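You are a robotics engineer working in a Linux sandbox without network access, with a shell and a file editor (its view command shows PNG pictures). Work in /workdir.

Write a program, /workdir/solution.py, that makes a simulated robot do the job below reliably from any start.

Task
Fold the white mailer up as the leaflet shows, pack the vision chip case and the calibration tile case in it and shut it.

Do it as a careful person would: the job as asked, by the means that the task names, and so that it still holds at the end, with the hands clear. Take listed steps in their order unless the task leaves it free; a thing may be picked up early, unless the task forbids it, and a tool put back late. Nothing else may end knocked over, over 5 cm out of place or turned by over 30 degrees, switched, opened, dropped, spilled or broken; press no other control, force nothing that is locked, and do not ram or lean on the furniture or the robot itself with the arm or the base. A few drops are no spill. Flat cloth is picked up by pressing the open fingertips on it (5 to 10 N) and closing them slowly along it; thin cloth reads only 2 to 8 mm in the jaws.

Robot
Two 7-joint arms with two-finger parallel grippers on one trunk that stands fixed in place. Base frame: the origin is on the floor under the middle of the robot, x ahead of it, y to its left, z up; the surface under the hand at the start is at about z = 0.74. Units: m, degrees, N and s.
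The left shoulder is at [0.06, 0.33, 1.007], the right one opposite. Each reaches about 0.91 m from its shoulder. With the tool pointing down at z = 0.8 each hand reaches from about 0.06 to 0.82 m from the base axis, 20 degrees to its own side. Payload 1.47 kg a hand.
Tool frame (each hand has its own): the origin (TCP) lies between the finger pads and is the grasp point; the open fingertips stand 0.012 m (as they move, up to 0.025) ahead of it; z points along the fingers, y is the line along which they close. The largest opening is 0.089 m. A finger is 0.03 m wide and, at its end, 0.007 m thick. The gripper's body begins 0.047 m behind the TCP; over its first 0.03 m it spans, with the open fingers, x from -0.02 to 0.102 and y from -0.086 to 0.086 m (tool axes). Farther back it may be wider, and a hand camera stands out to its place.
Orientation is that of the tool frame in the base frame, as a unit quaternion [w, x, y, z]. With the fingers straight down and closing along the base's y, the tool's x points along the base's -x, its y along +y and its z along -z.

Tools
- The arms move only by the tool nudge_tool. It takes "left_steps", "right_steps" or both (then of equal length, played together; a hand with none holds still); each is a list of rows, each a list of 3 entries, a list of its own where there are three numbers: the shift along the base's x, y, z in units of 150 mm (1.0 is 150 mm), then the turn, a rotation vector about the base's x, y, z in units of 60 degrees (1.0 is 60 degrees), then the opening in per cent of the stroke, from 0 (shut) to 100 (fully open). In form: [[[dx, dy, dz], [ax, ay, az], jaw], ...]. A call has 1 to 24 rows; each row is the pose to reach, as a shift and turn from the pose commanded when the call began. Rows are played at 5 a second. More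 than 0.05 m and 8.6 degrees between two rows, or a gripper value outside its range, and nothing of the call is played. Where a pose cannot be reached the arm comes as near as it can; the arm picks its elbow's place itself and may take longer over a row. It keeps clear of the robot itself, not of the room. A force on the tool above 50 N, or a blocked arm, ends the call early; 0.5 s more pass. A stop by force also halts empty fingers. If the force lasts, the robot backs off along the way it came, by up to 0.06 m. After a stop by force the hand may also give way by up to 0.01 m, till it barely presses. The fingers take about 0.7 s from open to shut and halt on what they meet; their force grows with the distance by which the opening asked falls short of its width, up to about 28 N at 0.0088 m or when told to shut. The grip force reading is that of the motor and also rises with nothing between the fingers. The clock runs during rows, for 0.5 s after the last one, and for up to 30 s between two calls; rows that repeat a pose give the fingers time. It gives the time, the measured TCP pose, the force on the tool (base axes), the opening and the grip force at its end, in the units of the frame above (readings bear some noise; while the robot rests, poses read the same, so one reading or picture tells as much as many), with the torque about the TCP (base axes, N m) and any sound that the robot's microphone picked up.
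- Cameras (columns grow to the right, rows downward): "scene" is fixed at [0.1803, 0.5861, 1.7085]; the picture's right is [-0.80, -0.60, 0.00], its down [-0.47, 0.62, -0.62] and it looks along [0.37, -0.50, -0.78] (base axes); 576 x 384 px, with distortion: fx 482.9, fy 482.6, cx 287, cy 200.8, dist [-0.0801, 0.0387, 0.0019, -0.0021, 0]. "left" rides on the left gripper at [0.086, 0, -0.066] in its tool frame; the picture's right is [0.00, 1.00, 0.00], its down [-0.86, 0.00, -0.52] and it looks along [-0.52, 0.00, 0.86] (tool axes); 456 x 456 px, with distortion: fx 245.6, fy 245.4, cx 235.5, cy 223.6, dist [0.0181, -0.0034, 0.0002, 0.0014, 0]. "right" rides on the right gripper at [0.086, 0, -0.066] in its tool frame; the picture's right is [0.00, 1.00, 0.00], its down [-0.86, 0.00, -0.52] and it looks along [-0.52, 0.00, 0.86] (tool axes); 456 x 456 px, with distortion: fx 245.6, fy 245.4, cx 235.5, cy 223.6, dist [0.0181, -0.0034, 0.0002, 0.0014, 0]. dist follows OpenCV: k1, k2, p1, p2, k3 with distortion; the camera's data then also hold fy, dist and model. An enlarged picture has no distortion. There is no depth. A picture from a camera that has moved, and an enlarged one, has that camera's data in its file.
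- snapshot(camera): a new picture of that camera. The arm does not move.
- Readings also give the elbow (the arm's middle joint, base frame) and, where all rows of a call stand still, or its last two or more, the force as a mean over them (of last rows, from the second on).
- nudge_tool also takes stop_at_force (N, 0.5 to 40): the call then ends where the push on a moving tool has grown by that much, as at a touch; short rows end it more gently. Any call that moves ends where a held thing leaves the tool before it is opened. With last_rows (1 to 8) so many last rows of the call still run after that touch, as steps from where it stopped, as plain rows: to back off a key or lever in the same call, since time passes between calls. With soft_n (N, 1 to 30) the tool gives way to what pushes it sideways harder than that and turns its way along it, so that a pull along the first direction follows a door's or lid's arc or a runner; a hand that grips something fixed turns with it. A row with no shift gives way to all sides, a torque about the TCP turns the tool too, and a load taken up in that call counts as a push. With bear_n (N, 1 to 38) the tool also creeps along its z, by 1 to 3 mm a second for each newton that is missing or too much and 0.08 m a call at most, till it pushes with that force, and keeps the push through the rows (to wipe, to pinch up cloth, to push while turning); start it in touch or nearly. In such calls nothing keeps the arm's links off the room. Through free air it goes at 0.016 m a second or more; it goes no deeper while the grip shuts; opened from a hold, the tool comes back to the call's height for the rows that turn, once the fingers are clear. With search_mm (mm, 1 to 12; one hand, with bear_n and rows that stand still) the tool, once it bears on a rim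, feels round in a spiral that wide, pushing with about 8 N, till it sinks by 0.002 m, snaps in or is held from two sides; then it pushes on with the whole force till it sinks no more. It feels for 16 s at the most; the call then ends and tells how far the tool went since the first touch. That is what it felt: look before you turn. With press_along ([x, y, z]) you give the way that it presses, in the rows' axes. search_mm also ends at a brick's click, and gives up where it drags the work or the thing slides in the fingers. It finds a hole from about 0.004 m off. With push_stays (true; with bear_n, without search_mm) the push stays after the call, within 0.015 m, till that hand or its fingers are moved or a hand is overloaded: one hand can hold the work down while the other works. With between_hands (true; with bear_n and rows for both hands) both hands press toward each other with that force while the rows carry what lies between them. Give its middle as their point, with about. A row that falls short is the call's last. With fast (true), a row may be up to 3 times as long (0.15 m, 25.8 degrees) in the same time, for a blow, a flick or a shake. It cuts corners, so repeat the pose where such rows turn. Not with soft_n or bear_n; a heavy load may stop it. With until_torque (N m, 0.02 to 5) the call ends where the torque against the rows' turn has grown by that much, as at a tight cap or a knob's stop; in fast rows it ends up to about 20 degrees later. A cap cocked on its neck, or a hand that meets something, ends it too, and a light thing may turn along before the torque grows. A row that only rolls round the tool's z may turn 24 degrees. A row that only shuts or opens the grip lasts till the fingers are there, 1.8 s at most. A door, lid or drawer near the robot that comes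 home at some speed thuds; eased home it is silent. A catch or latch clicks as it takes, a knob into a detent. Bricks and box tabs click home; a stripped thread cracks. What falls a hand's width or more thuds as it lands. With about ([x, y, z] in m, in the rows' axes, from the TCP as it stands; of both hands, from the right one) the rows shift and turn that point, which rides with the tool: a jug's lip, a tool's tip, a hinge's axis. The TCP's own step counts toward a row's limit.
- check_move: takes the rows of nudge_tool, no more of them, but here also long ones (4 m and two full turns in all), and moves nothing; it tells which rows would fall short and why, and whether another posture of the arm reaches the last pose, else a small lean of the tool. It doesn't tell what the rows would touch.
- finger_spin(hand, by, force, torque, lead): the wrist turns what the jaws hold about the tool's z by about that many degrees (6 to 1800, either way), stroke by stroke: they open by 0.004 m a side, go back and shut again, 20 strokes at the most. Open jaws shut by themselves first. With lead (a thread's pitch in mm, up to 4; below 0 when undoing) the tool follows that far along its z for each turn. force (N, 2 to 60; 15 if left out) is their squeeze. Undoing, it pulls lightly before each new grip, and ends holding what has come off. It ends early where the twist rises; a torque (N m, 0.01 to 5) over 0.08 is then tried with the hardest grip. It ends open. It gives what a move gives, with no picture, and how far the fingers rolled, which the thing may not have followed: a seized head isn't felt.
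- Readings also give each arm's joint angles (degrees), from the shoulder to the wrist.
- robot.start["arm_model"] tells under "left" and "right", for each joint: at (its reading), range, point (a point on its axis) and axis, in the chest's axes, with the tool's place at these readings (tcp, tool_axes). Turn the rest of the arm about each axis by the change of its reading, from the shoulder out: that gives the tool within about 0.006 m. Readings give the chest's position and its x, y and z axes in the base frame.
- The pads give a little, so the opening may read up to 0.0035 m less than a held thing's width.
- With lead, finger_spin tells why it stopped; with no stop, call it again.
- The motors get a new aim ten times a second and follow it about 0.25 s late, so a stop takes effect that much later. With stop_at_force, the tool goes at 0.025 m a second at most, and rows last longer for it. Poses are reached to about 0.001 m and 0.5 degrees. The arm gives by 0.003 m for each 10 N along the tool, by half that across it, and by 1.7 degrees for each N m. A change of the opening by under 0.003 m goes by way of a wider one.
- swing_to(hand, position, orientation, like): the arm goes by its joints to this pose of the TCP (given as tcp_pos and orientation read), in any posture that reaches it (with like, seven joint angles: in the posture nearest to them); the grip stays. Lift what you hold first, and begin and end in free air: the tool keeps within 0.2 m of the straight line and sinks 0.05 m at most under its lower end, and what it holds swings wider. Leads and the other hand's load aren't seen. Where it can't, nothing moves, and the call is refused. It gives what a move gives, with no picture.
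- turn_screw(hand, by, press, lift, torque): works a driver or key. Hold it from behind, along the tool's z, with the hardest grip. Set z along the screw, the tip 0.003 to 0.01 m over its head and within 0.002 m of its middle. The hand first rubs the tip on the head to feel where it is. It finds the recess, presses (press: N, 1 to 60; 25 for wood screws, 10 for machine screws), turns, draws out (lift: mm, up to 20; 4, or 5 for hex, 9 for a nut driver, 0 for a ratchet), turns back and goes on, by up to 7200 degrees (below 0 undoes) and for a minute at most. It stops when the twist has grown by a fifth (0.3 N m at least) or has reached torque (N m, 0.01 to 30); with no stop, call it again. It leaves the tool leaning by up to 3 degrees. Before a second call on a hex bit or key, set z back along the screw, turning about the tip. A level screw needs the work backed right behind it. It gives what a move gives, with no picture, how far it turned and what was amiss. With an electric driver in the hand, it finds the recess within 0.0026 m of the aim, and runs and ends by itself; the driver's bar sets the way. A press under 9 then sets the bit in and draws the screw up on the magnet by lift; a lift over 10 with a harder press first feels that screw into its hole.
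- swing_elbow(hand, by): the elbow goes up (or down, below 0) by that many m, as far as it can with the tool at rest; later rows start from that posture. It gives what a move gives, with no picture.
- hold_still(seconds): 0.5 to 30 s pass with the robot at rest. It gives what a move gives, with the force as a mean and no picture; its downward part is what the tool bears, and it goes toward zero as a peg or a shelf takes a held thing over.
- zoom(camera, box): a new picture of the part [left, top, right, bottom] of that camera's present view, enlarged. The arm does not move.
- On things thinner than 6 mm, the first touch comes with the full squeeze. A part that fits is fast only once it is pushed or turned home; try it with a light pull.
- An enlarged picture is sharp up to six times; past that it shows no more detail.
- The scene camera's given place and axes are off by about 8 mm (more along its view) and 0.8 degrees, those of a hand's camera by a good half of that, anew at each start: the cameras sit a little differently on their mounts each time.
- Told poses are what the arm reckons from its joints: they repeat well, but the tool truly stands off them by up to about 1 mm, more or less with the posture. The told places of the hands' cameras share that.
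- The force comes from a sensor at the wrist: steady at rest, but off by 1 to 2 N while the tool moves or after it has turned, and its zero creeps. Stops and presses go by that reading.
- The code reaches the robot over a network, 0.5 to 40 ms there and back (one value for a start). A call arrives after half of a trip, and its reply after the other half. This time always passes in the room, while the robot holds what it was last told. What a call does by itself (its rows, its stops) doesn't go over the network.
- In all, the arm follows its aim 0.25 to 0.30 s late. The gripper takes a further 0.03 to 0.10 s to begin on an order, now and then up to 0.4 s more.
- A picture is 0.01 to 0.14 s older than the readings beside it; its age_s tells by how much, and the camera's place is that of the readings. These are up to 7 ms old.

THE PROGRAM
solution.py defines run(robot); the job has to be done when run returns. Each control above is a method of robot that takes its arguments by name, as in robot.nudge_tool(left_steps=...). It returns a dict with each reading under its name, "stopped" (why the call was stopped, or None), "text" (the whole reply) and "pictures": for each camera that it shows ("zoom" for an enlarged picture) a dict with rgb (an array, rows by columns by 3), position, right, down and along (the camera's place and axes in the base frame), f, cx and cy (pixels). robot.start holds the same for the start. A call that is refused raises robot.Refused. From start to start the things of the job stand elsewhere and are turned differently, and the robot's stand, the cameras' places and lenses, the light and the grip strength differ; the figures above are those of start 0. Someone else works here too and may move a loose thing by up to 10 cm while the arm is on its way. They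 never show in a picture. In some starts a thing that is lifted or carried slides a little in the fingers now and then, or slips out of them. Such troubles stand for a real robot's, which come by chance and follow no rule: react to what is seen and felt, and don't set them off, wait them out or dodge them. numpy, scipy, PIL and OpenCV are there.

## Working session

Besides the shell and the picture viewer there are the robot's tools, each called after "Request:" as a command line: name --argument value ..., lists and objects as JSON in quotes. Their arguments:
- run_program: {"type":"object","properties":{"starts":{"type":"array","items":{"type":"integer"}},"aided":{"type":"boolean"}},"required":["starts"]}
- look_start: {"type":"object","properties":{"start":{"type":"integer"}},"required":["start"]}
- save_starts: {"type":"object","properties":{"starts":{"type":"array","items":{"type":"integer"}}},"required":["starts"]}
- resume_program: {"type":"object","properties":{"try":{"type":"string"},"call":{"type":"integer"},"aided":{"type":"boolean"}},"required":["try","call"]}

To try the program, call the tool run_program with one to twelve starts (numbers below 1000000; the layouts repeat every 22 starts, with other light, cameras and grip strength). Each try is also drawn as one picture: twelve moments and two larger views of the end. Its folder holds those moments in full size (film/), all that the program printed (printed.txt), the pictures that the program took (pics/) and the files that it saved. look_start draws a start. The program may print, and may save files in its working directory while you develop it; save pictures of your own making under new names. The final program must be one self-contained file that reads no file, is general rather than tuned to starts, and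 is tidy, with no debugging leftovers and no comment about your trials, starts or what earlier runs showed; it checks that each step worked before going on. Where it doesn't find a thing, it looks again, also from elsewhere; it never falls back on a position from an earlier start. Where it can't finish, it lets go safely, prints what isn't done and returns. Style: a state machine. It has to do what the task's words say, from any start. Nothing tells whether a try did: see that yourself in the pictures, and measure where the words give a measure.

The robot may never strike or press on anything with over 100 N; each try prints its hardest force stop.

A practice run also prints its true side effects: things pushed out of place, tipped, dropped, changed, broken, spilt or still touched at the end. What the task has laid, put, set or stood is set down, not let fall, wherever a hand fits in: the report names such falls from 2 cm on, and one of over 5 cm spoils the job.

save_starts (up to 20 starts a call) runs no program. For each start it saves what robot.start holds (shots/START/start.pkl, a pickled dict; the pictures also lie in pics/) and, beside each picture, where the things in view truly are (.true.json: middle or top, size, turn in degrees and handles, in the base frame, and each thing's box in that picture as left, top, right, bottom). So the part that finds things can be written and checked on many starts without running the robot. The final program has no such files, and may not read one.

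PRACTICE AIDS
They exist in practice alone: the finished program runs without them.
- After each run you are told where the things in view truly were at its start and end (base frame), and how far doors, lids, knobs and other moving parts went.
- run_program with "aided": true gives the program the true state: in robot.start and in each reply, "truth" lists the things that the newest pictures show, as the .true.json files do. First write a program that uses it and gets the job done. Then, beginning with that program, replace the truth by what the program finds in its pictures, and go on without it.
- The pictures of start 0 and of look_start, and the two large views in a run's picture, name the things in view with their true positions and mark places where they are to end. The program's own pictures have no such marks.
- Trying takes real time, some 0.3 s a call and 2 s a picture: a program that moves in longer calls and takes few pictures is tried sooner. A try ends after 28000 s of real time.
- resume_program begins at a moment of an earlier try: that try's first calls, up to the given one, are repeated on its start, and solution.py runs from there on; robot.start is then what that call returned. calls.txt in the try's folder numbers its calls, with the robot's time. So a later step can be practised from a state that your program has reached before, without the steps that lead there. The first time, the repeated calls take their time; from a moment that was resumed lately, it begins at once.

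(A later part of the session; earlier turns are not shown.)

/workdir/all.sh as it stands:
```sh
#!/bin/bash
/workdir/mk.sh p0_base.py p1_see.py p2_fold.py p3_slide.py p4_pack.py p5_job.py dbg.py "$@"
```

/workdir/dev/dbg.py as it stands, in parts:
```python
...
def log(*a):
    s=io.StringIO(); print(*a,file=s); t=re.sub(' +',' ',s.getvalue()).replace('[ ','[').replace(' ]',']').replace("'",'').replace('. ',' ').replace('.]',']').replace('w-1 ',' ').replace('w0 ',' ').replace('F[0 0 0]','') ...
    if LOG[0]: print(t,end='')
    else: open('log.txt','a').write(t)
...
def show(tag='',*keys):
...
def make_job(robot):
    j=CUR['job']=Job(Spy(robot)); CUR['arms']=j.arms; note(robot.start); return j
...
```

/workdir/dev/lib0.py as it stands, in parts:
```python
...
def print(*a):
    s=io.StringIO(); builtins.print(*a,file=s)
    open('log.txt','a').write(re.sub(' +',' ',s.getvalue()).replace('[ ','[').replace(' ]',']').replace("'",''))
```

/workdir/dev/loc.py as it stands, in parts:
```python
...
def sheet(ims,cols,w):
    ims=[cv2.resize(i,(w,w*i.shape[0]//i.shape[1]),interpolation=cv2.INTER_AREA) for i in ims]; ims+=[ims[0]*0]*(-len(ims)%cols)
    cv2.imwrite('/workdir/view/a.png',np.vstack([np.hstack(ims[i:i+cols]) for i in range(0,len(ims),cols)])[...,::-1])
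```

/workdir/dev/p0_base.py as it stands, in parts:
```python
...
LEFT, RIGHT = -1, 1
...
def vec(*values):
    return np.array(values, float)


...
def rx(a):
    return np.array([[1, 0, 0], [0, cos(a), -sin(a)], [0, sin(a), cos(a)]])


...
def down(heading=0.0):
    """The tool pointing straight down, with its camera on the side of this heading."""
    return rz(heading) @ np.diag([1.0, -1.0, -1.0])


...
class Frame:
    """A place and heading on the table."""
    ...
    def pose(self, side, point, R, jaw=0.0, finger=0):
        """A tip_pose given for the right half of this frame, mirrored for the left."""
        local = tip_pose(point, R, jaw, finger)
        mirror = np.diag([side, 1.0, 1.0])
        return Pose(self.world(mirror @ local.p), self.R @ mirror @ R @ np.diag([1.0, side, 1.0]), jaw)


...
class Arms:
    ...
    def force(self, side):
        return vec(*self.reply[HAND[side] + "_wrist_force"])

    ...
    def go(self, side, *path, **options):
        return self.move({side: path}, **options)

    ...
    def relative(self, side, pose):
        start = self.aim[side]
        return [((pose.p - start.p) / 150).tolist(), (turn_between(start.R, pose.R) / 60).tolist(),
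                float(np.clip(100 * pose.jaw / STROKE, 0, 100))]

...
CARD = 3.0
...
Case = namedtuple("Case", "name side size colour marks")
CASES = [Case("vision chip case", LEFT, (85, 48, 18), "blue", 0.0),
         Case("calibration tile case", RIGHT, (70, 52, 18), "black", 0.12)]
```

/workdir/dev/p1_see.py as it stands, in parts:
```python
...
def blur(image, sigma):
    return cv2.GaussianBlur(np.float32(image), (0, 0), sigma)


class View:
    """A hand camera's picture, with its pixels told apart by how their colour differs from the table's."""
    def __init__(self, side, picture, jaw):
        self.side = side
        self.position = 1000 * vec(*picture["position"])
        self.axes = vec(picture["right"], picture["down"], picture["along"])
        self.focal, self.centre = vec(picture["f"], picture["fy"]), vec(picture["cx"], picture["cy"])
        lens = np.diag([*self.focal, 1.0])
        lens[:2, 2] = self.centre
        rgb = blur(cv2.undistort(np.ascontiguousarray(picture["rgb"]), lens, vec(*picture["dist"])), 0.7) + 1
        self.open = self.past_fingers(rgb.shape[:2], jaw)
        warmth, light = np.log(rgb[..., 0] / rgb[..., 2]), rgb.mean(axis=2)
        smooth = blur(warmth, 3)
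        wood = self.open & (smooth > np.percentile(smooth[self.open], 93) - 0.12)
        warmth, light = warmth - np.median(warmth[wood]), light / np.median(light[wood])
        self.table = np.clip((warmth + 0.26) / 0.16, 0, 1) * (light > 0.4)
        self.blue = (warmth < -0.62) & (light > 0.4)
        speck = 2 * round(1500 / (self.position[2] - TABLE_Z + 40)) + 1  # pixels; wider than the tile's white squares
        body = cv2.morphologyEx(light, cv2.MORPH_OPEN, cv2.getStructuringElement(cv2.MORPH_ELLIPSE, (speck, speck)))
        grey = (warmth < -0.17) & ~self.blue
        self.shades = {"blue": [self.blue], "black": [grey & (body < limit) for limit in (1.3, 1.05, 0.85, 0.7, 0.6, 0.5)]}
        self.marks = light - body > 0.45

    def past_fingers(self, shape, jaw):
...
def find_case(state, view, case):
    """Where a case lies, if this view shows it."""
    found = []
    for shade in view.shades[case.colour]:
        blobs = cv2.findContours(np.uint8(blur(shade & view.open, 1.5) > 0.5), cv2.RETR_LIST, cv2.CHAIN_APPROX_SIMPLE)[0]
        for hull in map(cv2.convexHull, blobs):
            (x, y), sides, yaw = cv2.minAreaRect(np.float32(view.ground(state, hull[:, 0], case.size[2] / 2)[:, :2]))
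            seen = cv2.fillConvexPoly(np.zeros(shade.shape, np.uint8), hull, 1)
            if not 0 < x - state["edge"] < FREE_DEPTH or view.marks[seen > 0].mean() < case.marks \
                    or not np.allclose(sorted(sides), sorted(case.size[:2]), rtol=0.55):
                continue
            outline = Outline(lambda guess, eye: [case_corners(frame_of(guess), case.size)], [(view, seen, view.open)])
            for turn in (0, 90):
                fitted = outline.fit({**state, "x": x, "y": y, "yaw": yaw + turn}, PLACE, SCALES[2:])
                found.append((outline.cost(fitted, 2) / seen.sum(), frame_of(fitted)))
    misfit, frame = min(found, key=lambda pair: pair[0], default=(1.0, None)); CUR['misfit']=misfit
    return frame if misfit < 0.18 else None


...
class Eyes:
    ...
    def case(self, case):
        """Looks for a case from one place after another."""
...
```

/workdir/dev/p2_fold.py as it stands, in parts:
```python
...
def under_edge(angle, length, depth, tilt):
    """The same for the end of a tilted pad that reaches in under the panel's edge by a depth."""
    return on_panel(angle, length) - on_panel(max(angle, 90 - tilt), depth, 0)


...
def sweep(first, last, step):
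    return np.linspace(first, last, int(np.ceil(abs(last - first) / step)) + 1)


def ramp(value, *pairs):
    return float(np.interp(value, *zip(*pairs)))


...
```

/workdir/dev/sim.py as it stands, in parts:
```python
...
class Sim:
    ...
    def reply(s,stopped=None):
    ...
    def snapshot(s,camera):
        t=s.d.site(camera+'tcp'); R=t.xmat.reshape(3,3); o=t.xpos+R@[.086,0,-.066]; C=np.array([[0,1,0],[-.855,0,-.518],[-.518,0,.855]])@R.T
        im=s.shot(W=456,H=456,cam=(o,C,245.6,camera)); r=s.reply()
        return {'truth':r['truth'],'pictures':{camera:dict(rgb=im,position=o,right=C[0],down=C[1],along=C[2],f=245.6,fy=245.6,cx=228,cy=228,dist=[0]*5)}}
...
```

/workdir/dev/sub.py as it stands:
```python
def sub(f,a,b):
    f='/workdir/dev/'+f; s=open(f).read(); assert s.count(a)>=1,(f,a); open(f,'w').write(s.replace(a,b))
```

```bash
cd /workdir && for r in 039_start2 039_start13 040_start29 040_start31 039_start18; do echo "## $r"; awk '/== raise the back/{p=1} /== fold the left ears/{p=0} p' runs/$r/log.txt | grep -v "press\|look\|landed\|^in \|there" | awk '/^ j left/{l=$0;next} /^ j right/{r=$0;next} {print substr($0,1,150), "|", l, r; l="";r=""}' | grep -E "^(seesaw|137|edge|60|162)" | cut -c1-260; done
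```

```text
## 039_start2
seesaw 114.6 l[-30 -97 -4] F[-0.2 -0.3 6.7] r[85 259 40]w48 F[0.2 -2.2 1.1] @390,20,-90 tilt12 back=-3 front=-8 lid=-2 |  j left [-27 -47 105 161 -39 -1 35] [-0.118, 0.183, 1.1961] 
137 129.5 l[-9 -28 7] F[-1.4 -1.2 30.7] r[59 -100 132]w49 F[-0.3 3.5 1.7] @392,21,-90 back=133 lid=7 |  j left [-43 -52 106 154 -41 -8 29] [-0.0819, 0.13, 1.1748] 
edge 166.8 l[-35 10 8] F[-1.3 -2.9 23.4] r[66 -101 -2]w34 F[-0.5 1.1 -0.8] @392,21,-90  |  j left [5 14 30 144 38 15 88] [0.1701, 0.2941, 1.281] 
60 168.8 l[-34 10 8] F[0.1 0.8 21] r[61 -84 49]w36 F[0.7 -4.1 -1.4] @397,20,-87 back=72 front=47 |  j left [5 14 31 144 38 15 88] [0.1712, 0.294, 1.2808] 
162 176.3 l[-35 10 8] F[1 2.9 19.1] r[62 -14 29]w37 F[0.2 -8.8 8.8] @398,20,-87 front=144 lfe=-20 rfe=-20 |  j left [5 14 31 144 39 14 87] [0.172, 0.2941, 1.2809] 
## 039_start13
seesaw 153.0 l[-31 -96 -4] F[-1.1 -0.1 6] r[84 259 40]w48 F[-0.3 0.3 0.2] @439,20,-90 tilt12 back=-3 front=-8 lid=-2 |  j left [6 -21 39 163 -44 15 40] [-0.0111, 0.304, 1.295] 
137 168.4 l[-10 -28 7] F[-3.4 -2.1 27.7] r[57 -99 131]w48 F[-0.9 3.1 2.2] @441,20,-90 back=133 lid=8 |  
edge 206.1 l[-37 12 8] F[-2 -4.9 22.9] r[65 -99 -1]w34 F[-0.3 -0.2 1.1] @440,21,-90  |  j left [-2 20 32 136 24 18 95] [0.203, 0.3068, 1.2671]  j right [-44 -41 112 160 -4 -7 -9] [-0.0559, -0.1529, 1.216]
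60 208.0 l[-37 11 8] F[0.3 0.7 19.9] r[60 -82 49]w34 F[0.8 -5.1 0] @446,19,-87 back=71 front=49 |  j left [-2 20 32 136 24 17 95] [0.2039, 0.3072, 1.266]  j right [-39 -23 93 156 -10 7 -24] [0.0031, -0.2169, 1.2759]
162 215.6 l[-37 11 8] F[1.1 1.6 19.7] r[60 -13 29]w36 F[0.6 -9.3 11.3] @447,19,-86 front=145 lfe=-22 rfe=-22 |  j left [-2 20 32 136 24 17 95] [0.205, 0.307, 1.266]  j right [-86 -19 129 143 -1 9 -43] [0.091, -0.199, 1.2731]
## 040_start29
seesaw 120.1 l[-30 -96 -4] F[-0.4 0 6.8] r[87 259 40]w48 F[0.2 -0.5 -2.8] @439,20,-90 tilt13 back=-4 front=-8 lid=-2 |  j left [-38 -54 108 160 -28 -11 21] [-0.101, 0.139, 1.1681] 
137 134.9 l[-10 -27 7] F[-1.2 -1.4 27.2] r[58 -99 132]w49 F[0.3 3.5 1.9] @441,20,-90 back=132 lid=8 |  j left [-54 -56 109 151 -30 -15 16] [-0.047, 0.098, 1.1588] 
edge 172.7 l[-34 12 8] F[-1 -3.3 23] r[66 -99 -1]w34 F[-0.9 0.4 2] @440,21,-90  |  j left [-8 22 38 137 16 17 101] [0.21, 0.319, 1.2639]  j right [-43 -41 110 160 -12 -7 -2] [-0.0552, -0.154, 1.2169]
60 174.8 l[-35 11 8] F[-0.3 -0.5 21.7] r[65 -78 49]w34 F[0.9 -3.3 -0.3] @444,20,-89 back=72 front=52 |  j left [-8 22 38 136 16 17 101] [0.211, 0.319, 1.2628]  j right [-39 -21 91 156 -18 8 -17] [0.0101, -0.2218, 1.2801]
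162 182.3 l[-35 10 8] F[1 1.4 19] r[63 -12 28]w36 F[-0.6 -7.5 9.2] @447,20,-87 front=146 lfe=-25 rfe=-25 |  j left [-8 22 38 136 16 17 101] [0.2119, 0.3191, 1.263]  j right [-86 -19 129 143 -5 9 -39] [0.093, -0.2012, 1.2731]
## 040_start31
seesaw 149.2 l[-29 -93 -3] F[-1 -1.3 6.8] r[86 262 41]w48 F[0.2 1.3 -1] @489,20,-90 tilt12 back=-3 front=-7 lid=-2 |  j left [-19 -16 56 156 -47 10 37] [0.0261, 0.2718, 1.2969] 
137 164.7 l[-8 -25 6] F[-1.8 -2.9 29.4] r[60 -98 132]w48 F[-0.1 2.2 1.8] @492,21,-90 back=132 lid=9 |  
edge 207.4 l[-35 13 9] F[-2.3 -4.3 23.2] r[66 -98 -1]w34 F[-0 -0.9 0.9] @490,21,-90  |   j right [-58 -42 114 154 -16 -11 -6] [-0.0129, -0.1261, 1.2111]
60 209.4 l[-35 12 9] F[1.4 0.8 18.6] r[64 -78 49]w35 F[0.6 -3 -2.2] @495,20,-88 back=70 front=53 |   j right [-62 -20 107 149 -22 6 -20] [0.052, -0.207, 1.2778]
162 216.9 l[-35 12 9] F[1.4 1.8 18.4] r[63 -10 30]w36 F[0.8 -9.7 11.3] @496,20,-87 front=146 lfe=-25 rfe=-25 |   j right [-103 -22 141 135 -1 10 -48] [0.126, -0.1941, 1.2631]
## 039_start18
seesaw 220.1 l[-33 -94 -3] F[-1 -0.7 5.7] r[84 261 40]w48 F[0.1 -0.7 0.2] @539,20,-89 tilt12 back=-3 front=-6 |  j left [21 -1 10 146 -68 18 48] [0.0991, 0.3049, 1.301] 
137 236.7 l[-12 -25 6] F[-1.1 -1 28.1] r[55 -98 132]w49 F[-0.6 1.9 2.6] @541,20,-89 back=132 lid=9 |  
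edge 274.0 l[-38 14 7] F[-2 -4.6 21.5] r[62 -98 -1]w34 F[-0 -0.1 0.2] @538,22,-89  |   j right [-70 -45 113 146 -40 -14 9] [0.0301, -0.1059, 1.2001]
60 276.0 l[-39 14 7] F[0.7 2.2 18.2] r[59 -77 49]w35 F[1.5 -4.3 -0.7] @542,20,-87 back=70 front=53 |   j right [-93 -17 130 140 -39 8 -13] [0.1058, -0.2131, 1.277]
162 283.5 l[-39 13 7] F[1.1 2.6 17.4] r[59 -7 32]w36 F[1.2 -9.1 11.1] @543,20,-87 front=147 lfe=-28 rfe=-28 |   j right [-124 -24 157 126 -12 14 -43] [0.1692, -0.204, 1.2541]
```

```bash
cd /workdir && python3 - <<'E'
import pickle,cv2,numpy as np
ims=[]
for f in ['040_start22/case04','040_start22/case05','039_start2/case24','039_start2/case04']:
    d=pickle.load(open(f'runs/{f}.pkl','rb')); ims.append(d['pic']['rgb'])
cv2.imwrite('view/a.png',np.vstack([np.hstack(ims[:2]),np.hstack(ims[2:])])[...,::-1])
E
cat /tmp/v4.py; ls runs/040_start25/film runs/040_start23/film
```

```text
exec(open('/workdir/dev/loc.py').read())
import glob,sys
for f in sorted(sum([glob.glob(f'/workdir/runs/{a}.pkl') for a in sys.argv[1:]],[]),key=lambda f:(f[:-10],f[-6:])):
    d=pickle.load(open(f,'rb')); v=View(d['side'],d['pic'],d['jaw']); TRUTH.clear(); TRUTH.update(d['truth']); CUR['n']=int(f[-6:-4])-1; t=time.time(); CUR['clock']=f.split('/')[-2]
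    if 'case' in d:
        c=[c for c in CASES if c.name==d['case']][0]; fr=find_case(d['state'],v,c); show_case(c,fr)
    else:
        e=Eyes(None); e.state=d['state']; e.mailer([v],d['creases'])
    if time.time()-t>4: print('   time',time.time()-t)
runs/040_start23/film:
00_0s.png
01_26s.png
02_72s.png
03_95s.png
04_125s.png
05_161s.png
06_228s.png
07_286s.png
08_358s.png
09_444s.png
10_619s.png
11_692s.png

runs/040_start25/film:
00_0s.png
01_41s.png
02_68s.png
03_106s.png
04_153s.png
05_192s.png
06_270s.png
07_335s.png
08_468s.png
09_645s.png
10_727s.png
11_811s.png
```

View /workdir/view/a.png

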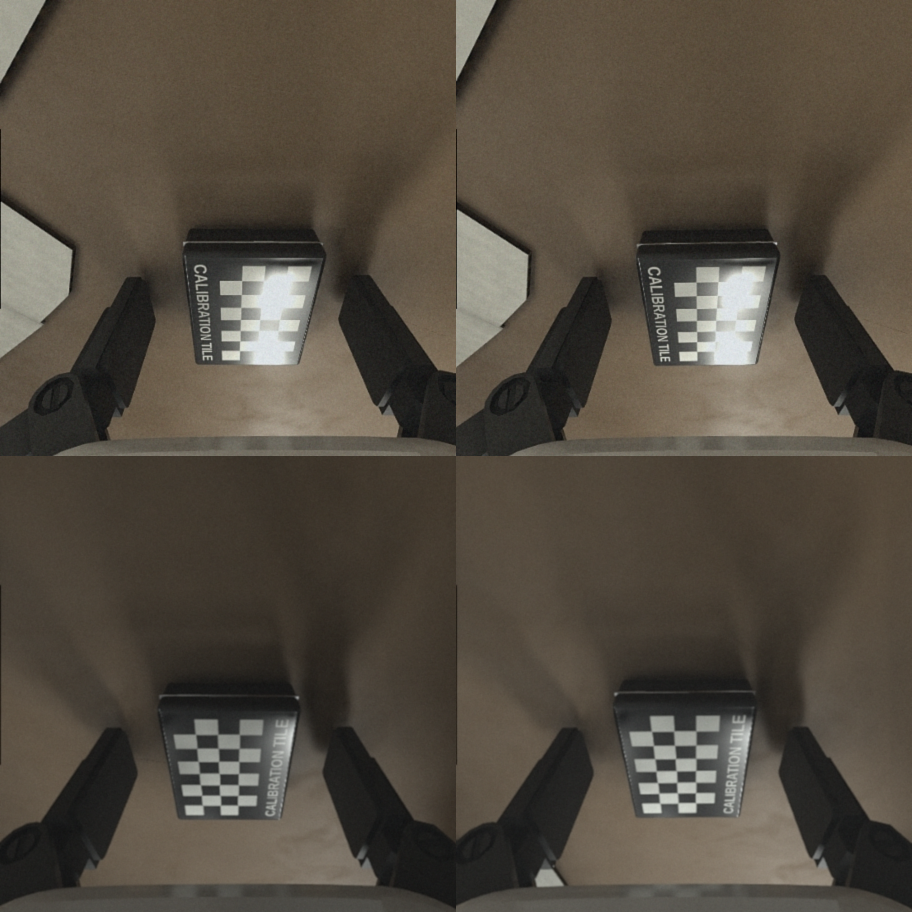

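```bash
cd /workdir && cat > /tmp/v5.py <<'E'
exec(open('/workdir/dev/loc.py').read())
ims=[]
for f in sys.argv[1:]:
    d=pickle.load(open(f'/workdir/runs/{f}.pkl','rb')); v=View(d['side'],d['pic'],d['jaw'])
    lens=np.diag([*v.focal,1.]); lens[:2,2]=v.centre
    rgb=blur(cv2.undistort(d['pic']['rgb'],lens,vec(*d['pic']['dist'])),.7)+1
    w=np.log(rgb[...,0]/rgb[...,2]); sm=blur(w,3); wood=v.open&(sm>np.percentile(sm[v.open],93)-.12); print(np.median(w[wood])); w-=np.median(w[wood])
    ims.append(np.uint8(np.clip(rgb,0,255))); ims.append(cv2.applyColorMap(np.uint8(np.clip((w+.6)/.7,0,1)*255),cv2.COLORMAP_JET)[...,::-1].copy())
    ims.append(np.uint8(np.stack([w<-.17,w<-.25,w<-.33],2))*255)
sheet(ims,3,330)
E
python3 /tmp/v5.py 040_start22/case04 039_start2/case24
```

```text
0.37633693
0.3075581
```

View /workdir/view/a.png

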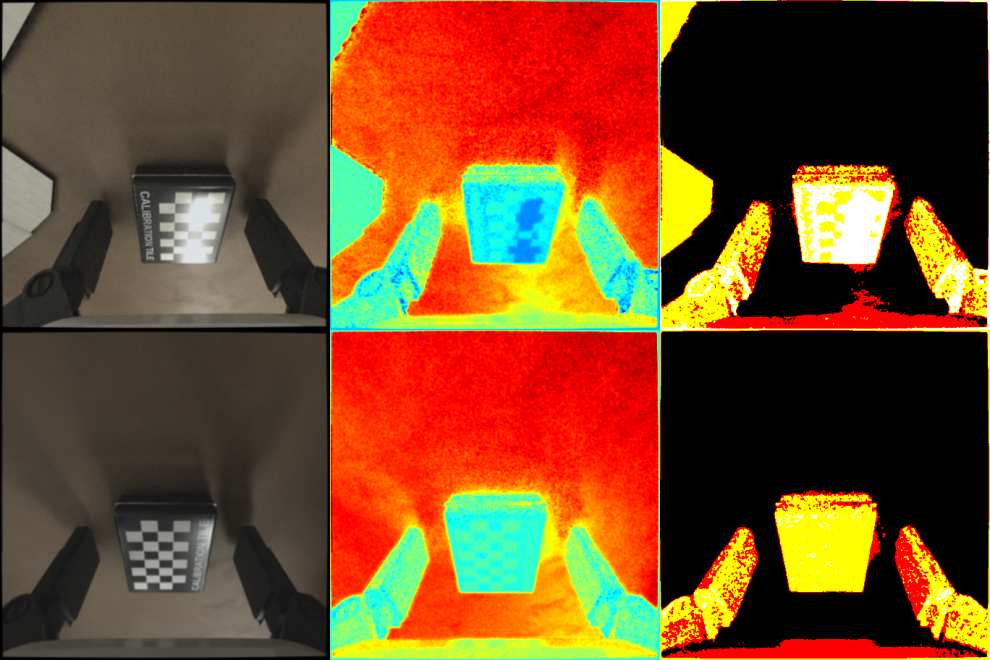

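```bash
cd /workdir && python3 - <<'E'
exec(open('/workdir/dev/sub.py').read())
sub('p1_see.py','''        grey = (warmth < -0.17) & ~self.blue
        self.shades = {"blue": [self.blue], "black": [grey & (body < limit) for limit in (1.3, 1.05, 0.85, 0.7, 0.6, 0.5)]}
        self.marks = light - body > 0.45
''','''        cool = [warmth < limit for limit in (-0.17, -0.22, -0.27)]
        dark = [cool[0] & (body < limit) for limit in (1.3, 1.05, 0.85, 0.7, 0.6, 0.5)]
        self.shades = {"blue": cool + [self.blue], "black": cool + [shade & ~self.blue for shade in dark]}
        self.marks = {"blue": self.blue, "black": (light - body > 0.45) & (blur(self.blue, speck / 2) < 0.05)}
''')
sub('p1_see.py',"view.marks[seen > 0].mean() < case.marks","view.marks[case.colour][seen > 0].mean() < case.marks")
sub('p0_base.py','"blue", 0.0)','"blue", 0.2)')
E
python3 /tmp/v4.py '040_start22/case0*' '039*/case*' '035*/case*' '040_start3*/case*' 2>&1 | awk '{printf "%s | ", $0; if (NR%2==0) print ""}' | cut -c1-160; grep -n " 1[67][0-9]\.[0-9] s" runs/040_start25/calls.txt | tail -5;  grep -n " 1[67][0-9]\.[0-9] s" runs/040_start23/calls.txt; grep -E "^(137|rest)" runs/039_start13/log.txt | head -2 | cut -c1-60; grep -E "^( look|==|TROUB)" runs/040_start23/log.txt | sed -n '12,40p' | cut -c1-150
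```

```text
 case2 blue mis0.02 [657.3 338.4 90.5] err [0.3 1.4 0.5] |  case3 blue mis0.02 [658.3 337.3 90.5] err [1.3 0.3 0.5] | 
 case4 black mis0.07 [827.1 -319.7 168] err [0.1 4.3 1] |  case5 black mis0.03 [710.9 -324.3 167] err [-2.1 0.7 1] | 
 case2 blue mis0.01 [532.8 437.8 152.4] err [-0.2 -1.2 0.4] |  case3 black mis0.07 [559.3 -303.3 175.2] err [-0.7 0.7 -0.8] | 
 case4 black mis0.04 [559.6 -306.3 175.9] err [-0.4 -2.3 -0.1] |  case2 blue mis0.01 [654.5 412.4 53] err [0.5 -2.6 0] | 
 case3 black mis0.04 [701.9 -237.2 135.1] err [0.9 0.8 0.1] |  case4 black mis0.04 [701.9 -237.2 135.1] err [67.9 33.8 3.1] | 
 case5 black mis0.07 [634.5 -270.2 130.4] err [0.5 0.8 -1.6] |  case16 blue mis0.03 [653.1 414.1 53] err [-0.9 -0.9 0] | 
 case18 blue mis0.01 [560.1 54.1 179.8] err [0.1 -0.9 -0.2] |  case19 black mis0.07 [623.5 -333.1 129.3] err [1.5 0.9 -0.7] | 
 case21 black mis0.05 [561.6 -20.4 1.5] err [0.6 -5.4 1.5] |  case2 blue mis0.02 [742.4 283.8 68.4] err [-0.6 0.8 -0.6] | 
 case3 blue mis0.00 [742.6 283.4 69] err [-0.4 0.4 0] |  case4 black mis0.01 [456.1 -492.7 155.4] err [2.1 0.3 -0.6] | 
 case16 blue mis0.01 [565.5 374.2 68.9] err [-1.5 0.2 -0.1] |  case17 blue mis0.01 [565.9 374.1 69.1] err [-1.1 0.1 0.1] | 
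 case19 blue mis0.02 [492.1 56.6 1.4] err [-1.9 1.6 0.4] |  case20 black mis0.02 [456.5 -493 155.7] err [2.5 0 -0.3] | 
 case21 black mis0.05 [453.1 -494.2 157] err [-0.9 -1.2 1] |  case23 black mis0.03 [494.2 -16.5 1.6] err [-0.8 -1.5 0.6] | 
 case2 blue mis0.02 [657 337.9 90.8] err [0 0.9 0.8] |  case3 blue mis0.02 [658.1 335.3 90.4] err [1.1 -1.7 0.4] | 
 case4 black mis0.07 [826.9 -320.7 167.7] err [-0.1 3.3 0.7] |  case5 black mis0.03 [710.9 -322.6 166.6] err [-2.1 1.4 0.6] | 
 case18 blue mis0.01 [620.3 376.5 89.7] err [0.3 0.5 -0.3] |  case19 blue mis0.02 [621.3 374.2 89.8] err [1.3 -1.8 -0.2] | 
 case21 blue mis0.02 [561 55.9 0.8] err [1 1.9 0.8] |  case22 black mis0.03 [622.1 -346.2 166] err [0.1 3.8 0] | 
 case23 black mis0.03 [620.4 -348.8 166.1] err [-1.6 1.2 0.1] |  case25 black mis0.03 [558.9 -16.6 1.7] err [1.9 -1.6 1.7] | 
 case2 blue mis0.01 [532.3 437.5 152.5] err [-0.7 -1.5 0.5] |  case3 black mis0.06 [559.5 -303.3 175.7] err [-0.5 0.7 -0.3] | 
 case4 black mis0.04 [558.8 -306 176.2] err [-1.2 -2 0.2] |  case15 blue mis0.01 [532.5 437.5 152.9] err [-0.5 -1.5 0.9] | 
 case16 blue mis0.01 [531.5 438.5 152.6] err [-1.5 -0.5 0.6] |  case18 blue mis0.03 [497.3 302.4 116.2] err [-2.7 -0.6 1.2] | 
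 case19 blue mis0.01 [499.3 301 115.1] err [-0.7 -2 0.1] |  case20 blue mis0.01 [498.1 303.8 115.6] err [-1.9 0.8 0.6] | 
 case22 blue mis0.03 [488.9 54.9 1.7] err [-2.1 -0.1 1.7] |  case23 black mis0.05 [517.2 -334.4 176.7] err [1.2 0.6 0.7] | 
 case24 black mis0.05 [516.1 -337 176.8] err [0.1 -2 0.8] |  case26 black mis0.02 [492.6 -17.6 3.2] err [-2.4 -2.6 3.2] | 
 case2 blue mis0.02 [495.9 290.8 10.3] err [2.9 -3.2 0.3] |  case3 blue mis0.01 [491.3 289.5 10.1] err [-1.7 -4.5 0.1] | 
 case4 black mis0.06 [676.5 -269.4 156.4] err [1.5 -0.4 0.4] |  case5 black mis0.05 [678 -271.3 156.9] err [3 -2.3 0.9] | 
 case16 blue mis0.01 [523.5 373.4 10.5] err [2.5 -2.6 -0.5] |  case17 blue mis0.01 [519 372.4 10.6] err [-2 -3.6 -0.4] | 
 case19 blue mis0.02 [487.5 53.5 0.7] err [-0.5 -2.5 0.7] |  case20 black mis0.03 [517.1 -334.1 156.7] err [2.1 -1.1 -0.3] | 
 case21 black mis0.05 [517.8 -335.5 157.8] err [2.8 -2.5 0.8] |  case23 black mis0.04 [488.1 -21.1 2.2] err [-0.9 -6.1 2.2] | 
 case2 blue mis0.01 [696.7 399.8 21] err [-0.3 -1.2 0] |  case3 black mis0.05 [571.2 -240.5 9.6] err [-0.8 1.5 0.6] | 
 case4 black mis0.03 [571.8 -243.9 8.2] err [-0.2 -1.9 -0.8] |  case5 black mis0.04 [571.8 -244 8.1] err [-0.2 -2 -0.9] | 
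 case6 black mis0.04 [571.5 -244.4 9.2] err [-0.5 -2.4 0.2] |  case7 black mis0.04 [571 -244.2 9] err [-1 -2.2 -0] | 
 case8 black mis0.03 [571.8 -244.5 8.8] err [-0.2 -2.5 -0.2] |  case9 black mis0.04 [571.1 -244.4 9.1] err [-0.9 -2.4 0.1] | 
 case2 blue mis0.01 [514.3 424.3 18.9] err [2.3 -2.7 -0.1] |  case3 black mis0.04 [597.3 -227.9 63.3] err [1.3 1.1 0.3] | 
 case4 black mis0.07 [595.3 -227.1 63.2] err [-0.7 1.9 0.2] |  case16 blue mis0.01 [514.2 424.3 18.4] err [2.2 -2.7 -0.6] | 
 case17 blue mis0.03 [513.8 425.1 18.8] err [1.8 -1.9 -0.2] |  case19 blue mis0.01 [514.6 53.3 0.3] err [0.6 -0.7 0.3] | 
 case20 black mis0.05 [620.2 -333.6 62.9] err [1.2 1.4 -0.1] |  case21 black mis0.08 [619.5 -333.5 63.6] err [0.5 1.5 0.6] | 
 case23 black mis0.03 [515.1 -20.2 1.4] err [1.1 -4.2 1.4] |  case2 blue mis0.02 [522.1 221.1 140] err [0.1 -1.9 -1] | 
 case3 blue mis0.03 [521.7 222.3 140.4] err [-0.3 -0.7 -0.6] |  case4 black mis0.08 [684.1 -289.9 25.4] err [-0.9 1.1 1.4] | 
 case5 black mis0.04 [680.7 -289 23.6] err [-4.3 2 -0.4] |  case18 blue mis0.02 [615.9 373.1 139.9] err [-0.1 -1.9 -0.1] | 
 case19 blue mis0.02 [615.6 374.2 139.9] err [-0.4 -0.8 -0.1] |  case21 blue mis0.02 [508.5 54.6 0.7] err [0.5 0.6 0.7] | 
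 case22 black mis0.02 [618.3 -382.1 22.9] err [-0.7 0.9 -0.1] |  case23 black mis0.04 [614.5 -380.8 22.9] err [-4.5 2.2 -0.1] | 
 case25 black mis0.04 [506.2 -18.2 1.7] err [0.2 -2.2 1.7] | 
78:78 173.0 s nudge_tool
79:79 173.8 s nudge_tool
80:80 175.5 s nudge_tool
81:81 177.5 s nudge_tool
82:82 178.9 s nudge_tool
75:75 161.1 s nudge_tool
76:76 162.8 s nudge_tool
77:77 169.3 s hold_still
78:78 170.3 s nudge_tool
79:79 172.4 s nudge_tool
80:80 174.7 s nudge_tool
81:81 176.7 s nudge_tool
82:82 178.2 s nudge_tool
137 168.4 l[-10 -28 7] F[-3.4 -2.1 27.7] r[57 -99 131]w48 F[
rest 177.7 l[-10 -28 7] F[-2.8 -1.8 28.2] r[51 104 259]w56 F
TROUBLE a move was stopped in row 6 (left hand): the force on the tool passed its limit at 60 N (the readings are from after the stop); the commanded 
 look10 264.2 [387.7 32 -129.7] err [9.7 -6 2.3] mis0.072 back=88/69
 look11 271.7 [379.2 36.9 -131.9] err [1.2 -1.1 0.1] mis0.027 back=91/69
== raise the front wall -6.0 -5.0
 look12 302.6 [365 -0.5 -117.9] err [4 -1.5 1.1] mis0.056 back=86/69
 look13 310.8 [357.3 1.5 -119.3] err [-3.7 0.5 -0.3] mis0.026 back=90/69
 look14 342.0 [365 -2 -117.7] err [4 -1 1.3] mis0.061 back=86/69
 look15 349.3 [357.1 -0.3 -119.2] err [-3.9 0.7 -0.2] mis0.026 back=90/69
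 look16 381.7 [364.3 -3.2 -117.9] err [3.3 -1.2 0.1] mis0.057 back=86/69
 look17 389.8 [357.4 -1.2 -119.1] err [-3.6 0.8 -1.1] mis0.025 back=90/69
 look18 421.6 [365.2 -5.4 -117.4] err [4.2 -2.4 0.6] mis0.063 back=87/69
 look19 429.7 [357.7 -3.4 -119] err [-3.3 -0.4 -1] mis0.025 back=90/69
 look20 460.9 [365.6 -7.1 -117.3] err [5.6 -2.1 0.7] mis0.060 back=87/69
 look21 468.2 [356.8 -5.3 -119] err [-3.2 -0.3 -1] mis0.025 back=90/69
 look22 500.5 [365.8 -9.5 -117] err [5.8 -2.5 1] mis0.060 back=87/69
 look23 508.1 [356.8 -6.8 -118.9] err [-3.2 0.2 -0.9] mis0.024 back=90/69
 look24 538.8 [365.6 -10.7 -117.1] err [5.6 -1.7 0.9] mis0.064 back=87/69
 look25 546.3 [357.2 -9.2 -118.8] err [-2.8 -0.2 -0.8] mis0.022 back=90/69
 look26 576.9 [365.1 -13.3 -117] err [5.1 -2.3 1] mis0.062 back=87/69
 look27 584.1 [356.3 -11.1 -118.8] err [-3.7 -0.1 -0.8] mis0.027 back=90/69
TROUBLE the blank does not come to lie at the tables edge
 look28 596.5 [358.1 -13.1 -118.5] err [-1.9 -2.1 -0.5] mis0.036 back=91/69 front=94/1
== fold the left ears in 2.0 -0.0
TROUBLE the front wall is not between the fingers
 look29 625.2 [364.1 -16.8 -117.6] err [3.1 -4.8 -0.6] mis0.060 back=86/64 front=79/1 lfe=14/-0 lbe=-5/-1
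TROUBLE still to do: fold the left ears in
== fold the left ears in 3.0 0.0
TROUBLE the front wall is not between the fingers
 look30 654.8 [361.1 -15.8 -117.3] err [-0.9 -1.8 -0.3] mis0.057 back=84/64 front=84/1 lfe=14/0 lbe=-5/-1
```

```bash
cd /workdir && grep "^ look6" runs/040_start25/log.txt; cat > dev/e15.py <<'E'

def run(robot):
    j=make_job(robot); arms=j.arms; box=j.folder.box=Frame(BX,BY,BYAW); LOG[0]=1
    def lifter(angle, length=60.0):
        tilt = ramp(angle, (20, 38), (90, 22))
        out, up = under_edge(angle, length, 12, tilt)
        return box.pose(RIGHT, (65, -59 - out, CARD / 2 + up), rx(tilt) @ down(180), 34, -1)
    arms.aim[RIGHT]=lifter(60)
    show('begin')
    for a in sweep(65,140,5):
        arms.go(RIGHT,lifter(a)); show(a); print('   T',arms.reply['left_ft_torque'],arms.reply['right_ft_torque'])
        if a in (80,100): robot.snapshot(camera='scene')
E
read BX BY BYAW <<< $(grep "^ look6" runs/040_start25/log.txt | sed 's/[][]/ /g' | awk '{print $3,$4,$5}'); sed -i "s/BX,BY,BYAW/$BX,$BY,$BYAW/" dev/e15.py; ./all.sh e15.py
```

```text
 look6 159.2 [441.9 20.6 -89.5] err [0.9 0.6 0.5] mis0.001 back=75/74
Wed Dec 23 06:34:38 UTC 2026
```

Request:
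resume_program --try "040_start25" --call 81 --aided true

```text
start 25: the program ran to its end; ended at 190 s after 18 calls; force stops 0; side effects: loan box is still touched; loan box front is still touched; picture: runs/041_start25/film.png
truly, at the start (base frame, m): white mailer middle [0.518, 0.012, 0.741], turned -127.0 degrees; vision chip case middle [0.559, 0.454, 0.749], turned -43.0 degrees; white mailer inside top [0.521, 0.01, 0.743], turned -127.0 degrees; calibration tile case middle [0.685, -0.303, 0.749], turned -137.0 degrees; white mailer left front ear middle [0.524, 0.166, 0.741], turned to -0.0 degrees (shut 90.0, open 0.0); white mailer left wall top middle [0.62, 0.145, 0.741], turned to 0.0 degrees (shut 90.0, open 0.0); white mailer left inner wall middle [0.64, 0.172, 0.741], turned to 0.0 degrees (shut 90.0, open 0.0); white mailer left outer wall middle [0.599, 0.118, 0.741], turned to -0.0 degrees (shut 90.0, open 0.0); white mailer front wall middle [0.447, 0.066, 0.741], turned to 0.0 degrees (shut 90.0, open 0.0); white mailer left back ear middle [0.665, 0.059, 0.741], turned to 0.0 degrees (shut 90.0, open 0.0); white mailer right front ear middle [0.371, -0.035, 0.741], turned to -0.0 degrees (shut 90.0, open 0.0); white mailer back wall middle [0.589, -0.042, 0.741], turned to -0.0 degrees (shut 90.0, open 0.0)
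truly, at the end (base frame, m): white mailer middle [0.446, 0.019, 0.741], turned -87.0 degrees; vision chip case middle [0.559, 0.454, 0.749], turned -43.0 degrees; white mailer inside top [0.45, 0.019, 0.743], turned -87.0 degrees; calibration tile case middle [0.569, -0.333, 0.749], turned -137.0 degrees; white mailer front wall middle [0.407, 0.017, 0.764], turned to 130.8 degrees (shut 90.0, open 0.0); white mailer back wall middle [0.515, 0.022, 0.771], turned to 71.2 degrees (shut 90.0, open 0.0); white mailer right front ear middle [0.412, -0.109, 0.764], turned to 0.0 degrees (shut 90.0, open 0.0); white mailer left outer wall middle [0.44, 0.152, 0.742], turned to 0.0 degrees (shut 90.0, open 0.0); white mailer left front ear middle [0.401, 0.143, 0.764], turned to 0.1 degrees (shut 90.0, open 0.0); white mailer left back ear middle [0.509, 0.148, 0.769], turned to 0.0 degrees (shut 90.0, open 0.0); white mailer right outer wall middle [0.453, -0.115, 0.741], turned to 0.0 degrees (shut 90.0, open 0.0); white mailer right back ear middle [0.521, -0.104, 0.769], turned to 0.0 degrees (shut 90.0, open 0.0); white mailer right wall top middle [0.454, -0.149, 0.742], turned to 0.0 degrees (shut 90.0, open 0.0); white mailer left wall top middle [0.439, 0.186, 0.742], turned to -0.0 degrees (shut 90.0, open 0.0); white mailer lid middle [0.543, 0.023, 0.854], turned to 0.9 degrees (shut 90.0, open 0.0); white mailer left lid wing middle [0.538, 0.138, 0.855], turned to 0.0 degrees (shut 90.0, open 0.0)
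truly, parts that move: white mailer left front ear turns from 90 (shut) to 0 (open) degrees: -0 at the start, -0 to 0.1 on the way, 0.1 at the end; white mailer left wall top turns from 90 (shut) to 0 (open) degrees: 0 at the start, 0 to 0 on the way, -0 at the end; white mailer left inner wall turns from 90 (shut) to 0 (open) degrees: 0 at the start, 0 to 0 on the way, -0 at the end; white mailer left outer wall turns from 90 (shut) to 0 (open) degrees: -0 at the start, -0 to -0 on the way, 0 at the end; white mailer front wall turns from 90 (shut) to 0 (open) degrees: 0 at the start, -7.5 to 130.8 on the way, 130.8 at the end; white mailer left back ear turns from 90 (shut) to 0 (open) degrees: 0 at the start, 0 to 0 on the way, 0 at the end; white mailer right front ear turns from 90 (shut) to 0 (open) degrees: -0 at the start, -0 to -0 on the way, 0 at the end; white mailer back wall turns from 90 (shut) to 0 (open) degrees: -0 at the start, -3.9 to 132.6 on the way, 71.2 at the end
56 -14 102 149 -9 14 -34] [0.0571, -0.2332, 1.2879]
95.0 182.9 l[-36 13 8] F[-0.3 0.3 21.1] r[61 -49 55]w34 F[-0.4 -4.2 1.5] @446,19,-87 front=84
   T [-0.1, -0.1, 0.02] [-0.01, 0.12, 0.05]
 j left [-14 24 42 137 8 15 108] [0.2181, 0.332, 1.2589]
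 j right [-58 -14 104 148 -9 13 -34] [0.0591, -0.232, 1.288]
100.0 183.6 l[-36 13 8] F[-0.2 0.3 21] r[61 -45 55]w34 F[0.3 -4.3 2.3] @446,19,-87 front=89
   T [-0.09, -0.1, 0.03] [0.02, 0.14, 0.07]
 j left [-14 24 42 137 8 15 108] [0.2181, 0.332, 1.2589]
 j right [-61 -14 106 148 -9 13 -35] [0.062, -0.23, 1.2869]
105.0 184.4 l[-36 13 8] F[-0.2 0.3 20.9] r[62 -41 55]w34 F[-0.6 -4.3 2.4] @446,19,-87 front=94
   T [-0.09, -0.15, 0.02] [0.04, 0.1, 0.06]
 j left [-14 24 42 137 8 15 108] [0.2181, 0.332, 1.2589]
 j right [-63 -15 108 147 -8 13 -36] [0.0641, -0.2269, 1.2862]
110.0 185.2 l[-36 13 8] F[-0.2 0 21.5] r[62 -37 54]w34 F[-0.2 -4.1 3.5] @446,19,-87 front=99
   T [-0.09, -0.13, 0.03] [0.04, 0.1, 0.06]
 j left [-14 24 42 137 8 15 108] [0.2181, 0.332, 1.2589]
 j right [-66 -15 110 147 -7 13 -37] [0.0672, -0.224, 1.2848]
115.0 185.9 l[-36 13 8] F[-0.1 0 21.1] r[62 -33 53]w34 F[-0.5 -3.9 2.8] @446,19,-87 front=104
   T [-0.07, -0.16, 0.04] [0.01, 0.11, 0.04]
 j left [-14 24 42 137 8 15 108] [0.2181, 0.332, 1.2589]
 j right [-69 -16 113 146 -6 12 -38] [0.069, -0.2209, 1.2842]
120.0 186.6 l[-36 13 8] F[0 0.1 20.9] r[62 -29 51]w34 F[-0.6 -3.7 3.2] @446,19,-87 front=109
   T [-0.06, -0.14, 0.05] [0.0, 0.08, 0.03]
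 j left [-14 24 42 137 8 15 108] [0.2181, 0.332, 1.2589]
 j right [-71 -16 115 146 -5 12 -39] [0.0721, -0.218, 1.2831]
125.0 187.4 l[-36 13 8] F[0 0.1 20.7] r[62 -25 50]w34 F[-1 -3.3 3.8] @446,19,-87 front=114
   T [-0.06, -0.15, 0.04] [0.07, 0.11, 0.04]
 j left [-14 24 42 137 8 15 108] [0.2181, 0.332, 1.2589]
 j right [-74 -16 117 145 -4 11 -40] [0.0749, -0.2149, 1.281]
130.0 188.1 l[-36 13 8] F[0.1 0.1 21.4] r[62 -21 47]w34 F[-0.9 -2.7 4.1] @446,19,-87 front=120
   T [-0.02, -0.14, 0.03] [0.07, 0.13, 0.04]
 j left [-14 24 42 137 8 15 108] [0.2181, 0.332, 1.2589]
 j right [-76 -17 119 145 -4 11 -40] [0.0771, -0.2121, 1.2799]
135.0 188.9 l[-36 13 8] F[0.2 0.1 21.2] r[62 -18 45]w34 F[-1 -3 3.9] @446,19,-87 front=125
   T [-0.03, -0.14, 0.03] [0.09, 0.1, 0.04]
 j left [-14 24 42 137 8 15 108] [0.2181, 0.332, 1.2589]
 j right [-78 -18 122 144 -3 10 -41] [0.0801, -0.2079, 1.2781]
140.0 189.6 l[-36 13 8] F[0.2 0.1 21.2] r[62 -14 42]w34 F[-1.1 -2.1 4.2] @446,19,-87 front=131
   T [-0.03, -0.13, 0.03] [0.07, 0.11, 0.02]
```

```bash
cd /workdir && python3 - <<'E'
import pickle
S=pickle.load(open('/workdir/runs/040_start25/look06.pkl','rb'))['state']
open('/workdir/dev/e15.py','w').write(f'''
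def run(robot):
    j=make_job(robot); arms=j.arms; box=j.folder.box=Frame({float(S['x'])!r},{float(S['y'])!r},{float(S['yaw'])!r})
    def lifter(angle, length=60.0):
        tilt = ramp(angle, (20, 38), (90, 22))
        out, up = under_edge(angle, length, 12, tilt)
        return box.pose(RIGHT, (65, -59 - out, CARD / 2 + up), rx(tilt) @ down(180), 34, -1)
    arms.aim[RIGHT]=lifter(60)
    try: arms.go(RIGHT, *[lifter(a) for a in sweep(70, 140, 10)])
    except Trouble as t: print(t)
    print(arms.reply['text']); LOG[0]=1; show('all')
''')
E
./all.sh e15.py
```

```text
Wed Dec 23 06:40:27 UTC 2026
```

Request:
resume_program --try "040_start25" --call 81 --aided true

```text
start 25: the program ran to its end; ended at 179 s after 1 calls; force stops 1, the hardest at 50 N; side effects: loan box is still touched; loan box front is still touched; picture: runs/042_start25/film.png
truly, at the start (base frame, m): white mailer middle [0.518, 0.012, 0.741], turned -127.0 degrees; vision chip case middle [0.559, 0.454, 0.749], turned -43.0 degrees; white mailer inside top [0.521, 0.01, 0.743], turned -127.0 degrees; calibration tile case middle [0.685, -0.303, 0.749], turned -137.0 degrees; white mailer left front ear middle [0.524, 0.166, 0.741], turned to -0.0 degrees (shut 90.0, open 0.0); white mailer left wall top middle [0.62, 0.145, 0.741], turned to 0.0 degrees (shut 90.0, open 0.0); white mailer left inner wall middle [0.64, 0.172, 0.741], turned to 0.0 degrees (shut 90.0, open 0.0); white mailer left outer wall middle [0.599, 0.118, 0.741], turned to -0.0 degrees (shut 90.0, open 0.0); white mailer front wall middle [0.447, 0.066, 0.741], turned to 0.0 degrees (shut 90.0, open 0.0); white mailer left back ear middle [0.665, 0.059, 0.741], turned to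 0.0 degrees (shut 90.0, open 0.0); white mailer right front ear middle [0.371, -0.035, 0.741], turned to -0.0 degrees (shut 90.0, open 0.0); white mailer back wall middle [0.589, -0.042, 0.741], turned to -0.0 degrees (shut 90.0, open 0.0)
truly, at the end (base frame, m): white mailer middle [0.458, 0.019, 0.744], turned -81.0 degrees; vision chip case middle [0.559, 0.454, 0.749], turned -43.0 degrees; white mailer inside top [0.462, 0.019, 0.745], turned -81.0 degrees; calibration tile case middle [0.569, -0.333, 0.749], turned -137.0 degrees; white mailer front wall middle [0.385, 0.008, 0.772], turned to 57.7 degrees (shut 90.0, open 0.0); white mailer back wall middle [0.528, 0.029, 0.77], turned to 69.7 degrees (shut 90.0, open 0.0); white mailer right front ear middle [0.404, -0.117, 0.771], turned to 0.0 degrees (shut 90.0, open 0.0); white mailer left outer wall middle [0.439, 0.151, 0.744], turned to 0.3 degrees (shut 90.0, open 0.0); white mailer left back ear middle [0.509, 0.154, 0.768], turned to 0.0 degrees (shut 90.0, open 0.0); white mailer lid middle [0.561, 0.034, 0.851], turned to 0.5 degrees (shut 90.0, open 0.0); white mailer right outer wall middle [0.478, -0.114, 0.744], turned to 0.0 degrees (shut 90.0, open 0.0); white mailer left lid wing middle [0.544, 0.147, 0.852], turned to 0.0 degrees (shut 90.0, open 0.0); white mailer right wall top middle [0.483, -0.147, 0.744], turned to 0.0 degrees (shut 90.0, open 0.0); white mailer left inner wall middle [0.429, 0.217, 0.744], turned to -0.0 degrees (shut 90.0, open 0.0); white mailer right back ear middle [0.547, -0.096, 0.769], turned to 0.0 degrees (shut 90.0, open 0.0); white mailer right inner wall middle [0.488, -0.18, 0.744], turned to -0.0 degrees (shut 90.0, open 0.0)
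truly, parts that move: white mailer left front ear turns from 90 (shut) to 0 (open) degrees: -0 at the start, -0 to -0 on the way, -0 at the end; white mailer left wall top turns from 90 (shut) to 0 (open) degrees: 0 at the start, 0 to 0 on the way, 0 at the end; white mailer left inner wall turns from 90 (shut) to 0 (open) degrees: 0 at the start, 0 to 0 on the way, -0 at the end; white mailer left outer wall turns from 90 (shut) to 0 (open) degrees: -0 at the start, -0 to 0.3 on the way, 0.3 at the end; white mailer front wall turns from 90 (shut) to 0 (open) degrees: 0 at the start, 0 to 57.8 on the way, 57.7 at the end; white mailer left back ear turns from 90 (shut) to 0 (open) degrees: 0 at the start, 0 to 0 on the way, 0 at the end; white mailer right front ear turns from 90 (shut) to 0 (open) degrees: -0 at the start, -0 to -0 on the way, 0 at the end; white mailer back wall turns from 90 (shut) to 0 (open) degrees: -0 at the start, -0 to 71.4 on the way, 69.7 at the end
a move was stopped in row 5 (left hand): the force on the tool passed its limit at 50 N (the readings are from after the stop); the commanded pose is now the measured one
clock: 178.9
left_tcp_pos: [0.4585, 0.0646, 0.7727]
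left_orientation: [0.135, 0.692, 0.7, -0.114]
left_wrist_force: [1.0, 1.8, 4.3]
left_ft_torque: [-0.08, -0.12, 0.01]
left_grip_width: 0.0
left_grip_force: 21.6
left_joint angles: [-13.6, 23.4, 42.1, 136.8, 8.3, 15.3, 107.5]
left_elbow: [0.2158, 0.3321, 1.261]
right_tcp_pos: [0.3858, -0.0471, 0.8166]
right_orientation: [0.137, 0.691, 0.697, 0.133]
right_wrist_force: [-1.6, -1.3, 0.0]
right_ft_torque: [0.0, 0.01, 0.05]
right_grip_width: 0.0339
right_grip_force: 0.5
right_joint angles: [-53.1, -14.4, 99.7, 149.5, -10.1, 13.6, -32.2]
right_elbow: [0.0521, -0.2341, 1.2892]
right joints allow a turn about the tool's z of: [260.0, -160.0]
chest position: [-0.0, -0.0001, 1.007]
chest axes: [[1.0, 0.0, 0.0002], [0.0, 1.0, 0.0001], [-0.0002, -0.0001, 1.0]]
stops so far: 1, the hardest at 50 N
stopped in row 5 (left hand): the force on the tool passed its limit at 50 N (the readings are from after the stop); the commanded pose is now the measured one
all 178.9 l[-37 7 10] F[-1.6 1.3 4.3] r[56 -73 54]w34 F[1 -1.8 0] @458,19,-81 tilt2 back=70 front=58 lbe=0 li=-0 lo=0 lw=0 lid=0 rbe=0 rfe=0 ri=-0 ro=0 rt=0
```

```bash
cd /workdir && python3 - <<'E'
s=open('/workdir/dev/e15.py').read()
i=s.index('    try: arms.go')
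s=s[:i]+'''    LOG[0]=1
    for a in (60,90,100,120,160):
        rows=[arms.relative(RIGHT,lifter(a)._replace(p=lifter(a).p+vec(0,d,0))) for d in (0,5,10,15,20,30,40,60)]
        print(a,robot.check_move(right_steps=rows)['text'][:200])
    LOG[0]=0
    try: arms.go(RIGHT, *[lifter(a) for a in sweep(70, 90, 10)]); print(arms.force(LEFT),arms.force(RIGHT)); arms.go(RIGHT, *[lifter(a) for a in sweep(100, 140, 10)])
    except Trouble as t: print(t)
    LOG[0]=1; show('end')
'''
open('/workdir/dev/e15.py','w').write(s)
E
./all.sh e15.py
```

```text
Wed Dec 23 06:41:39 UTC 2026
```

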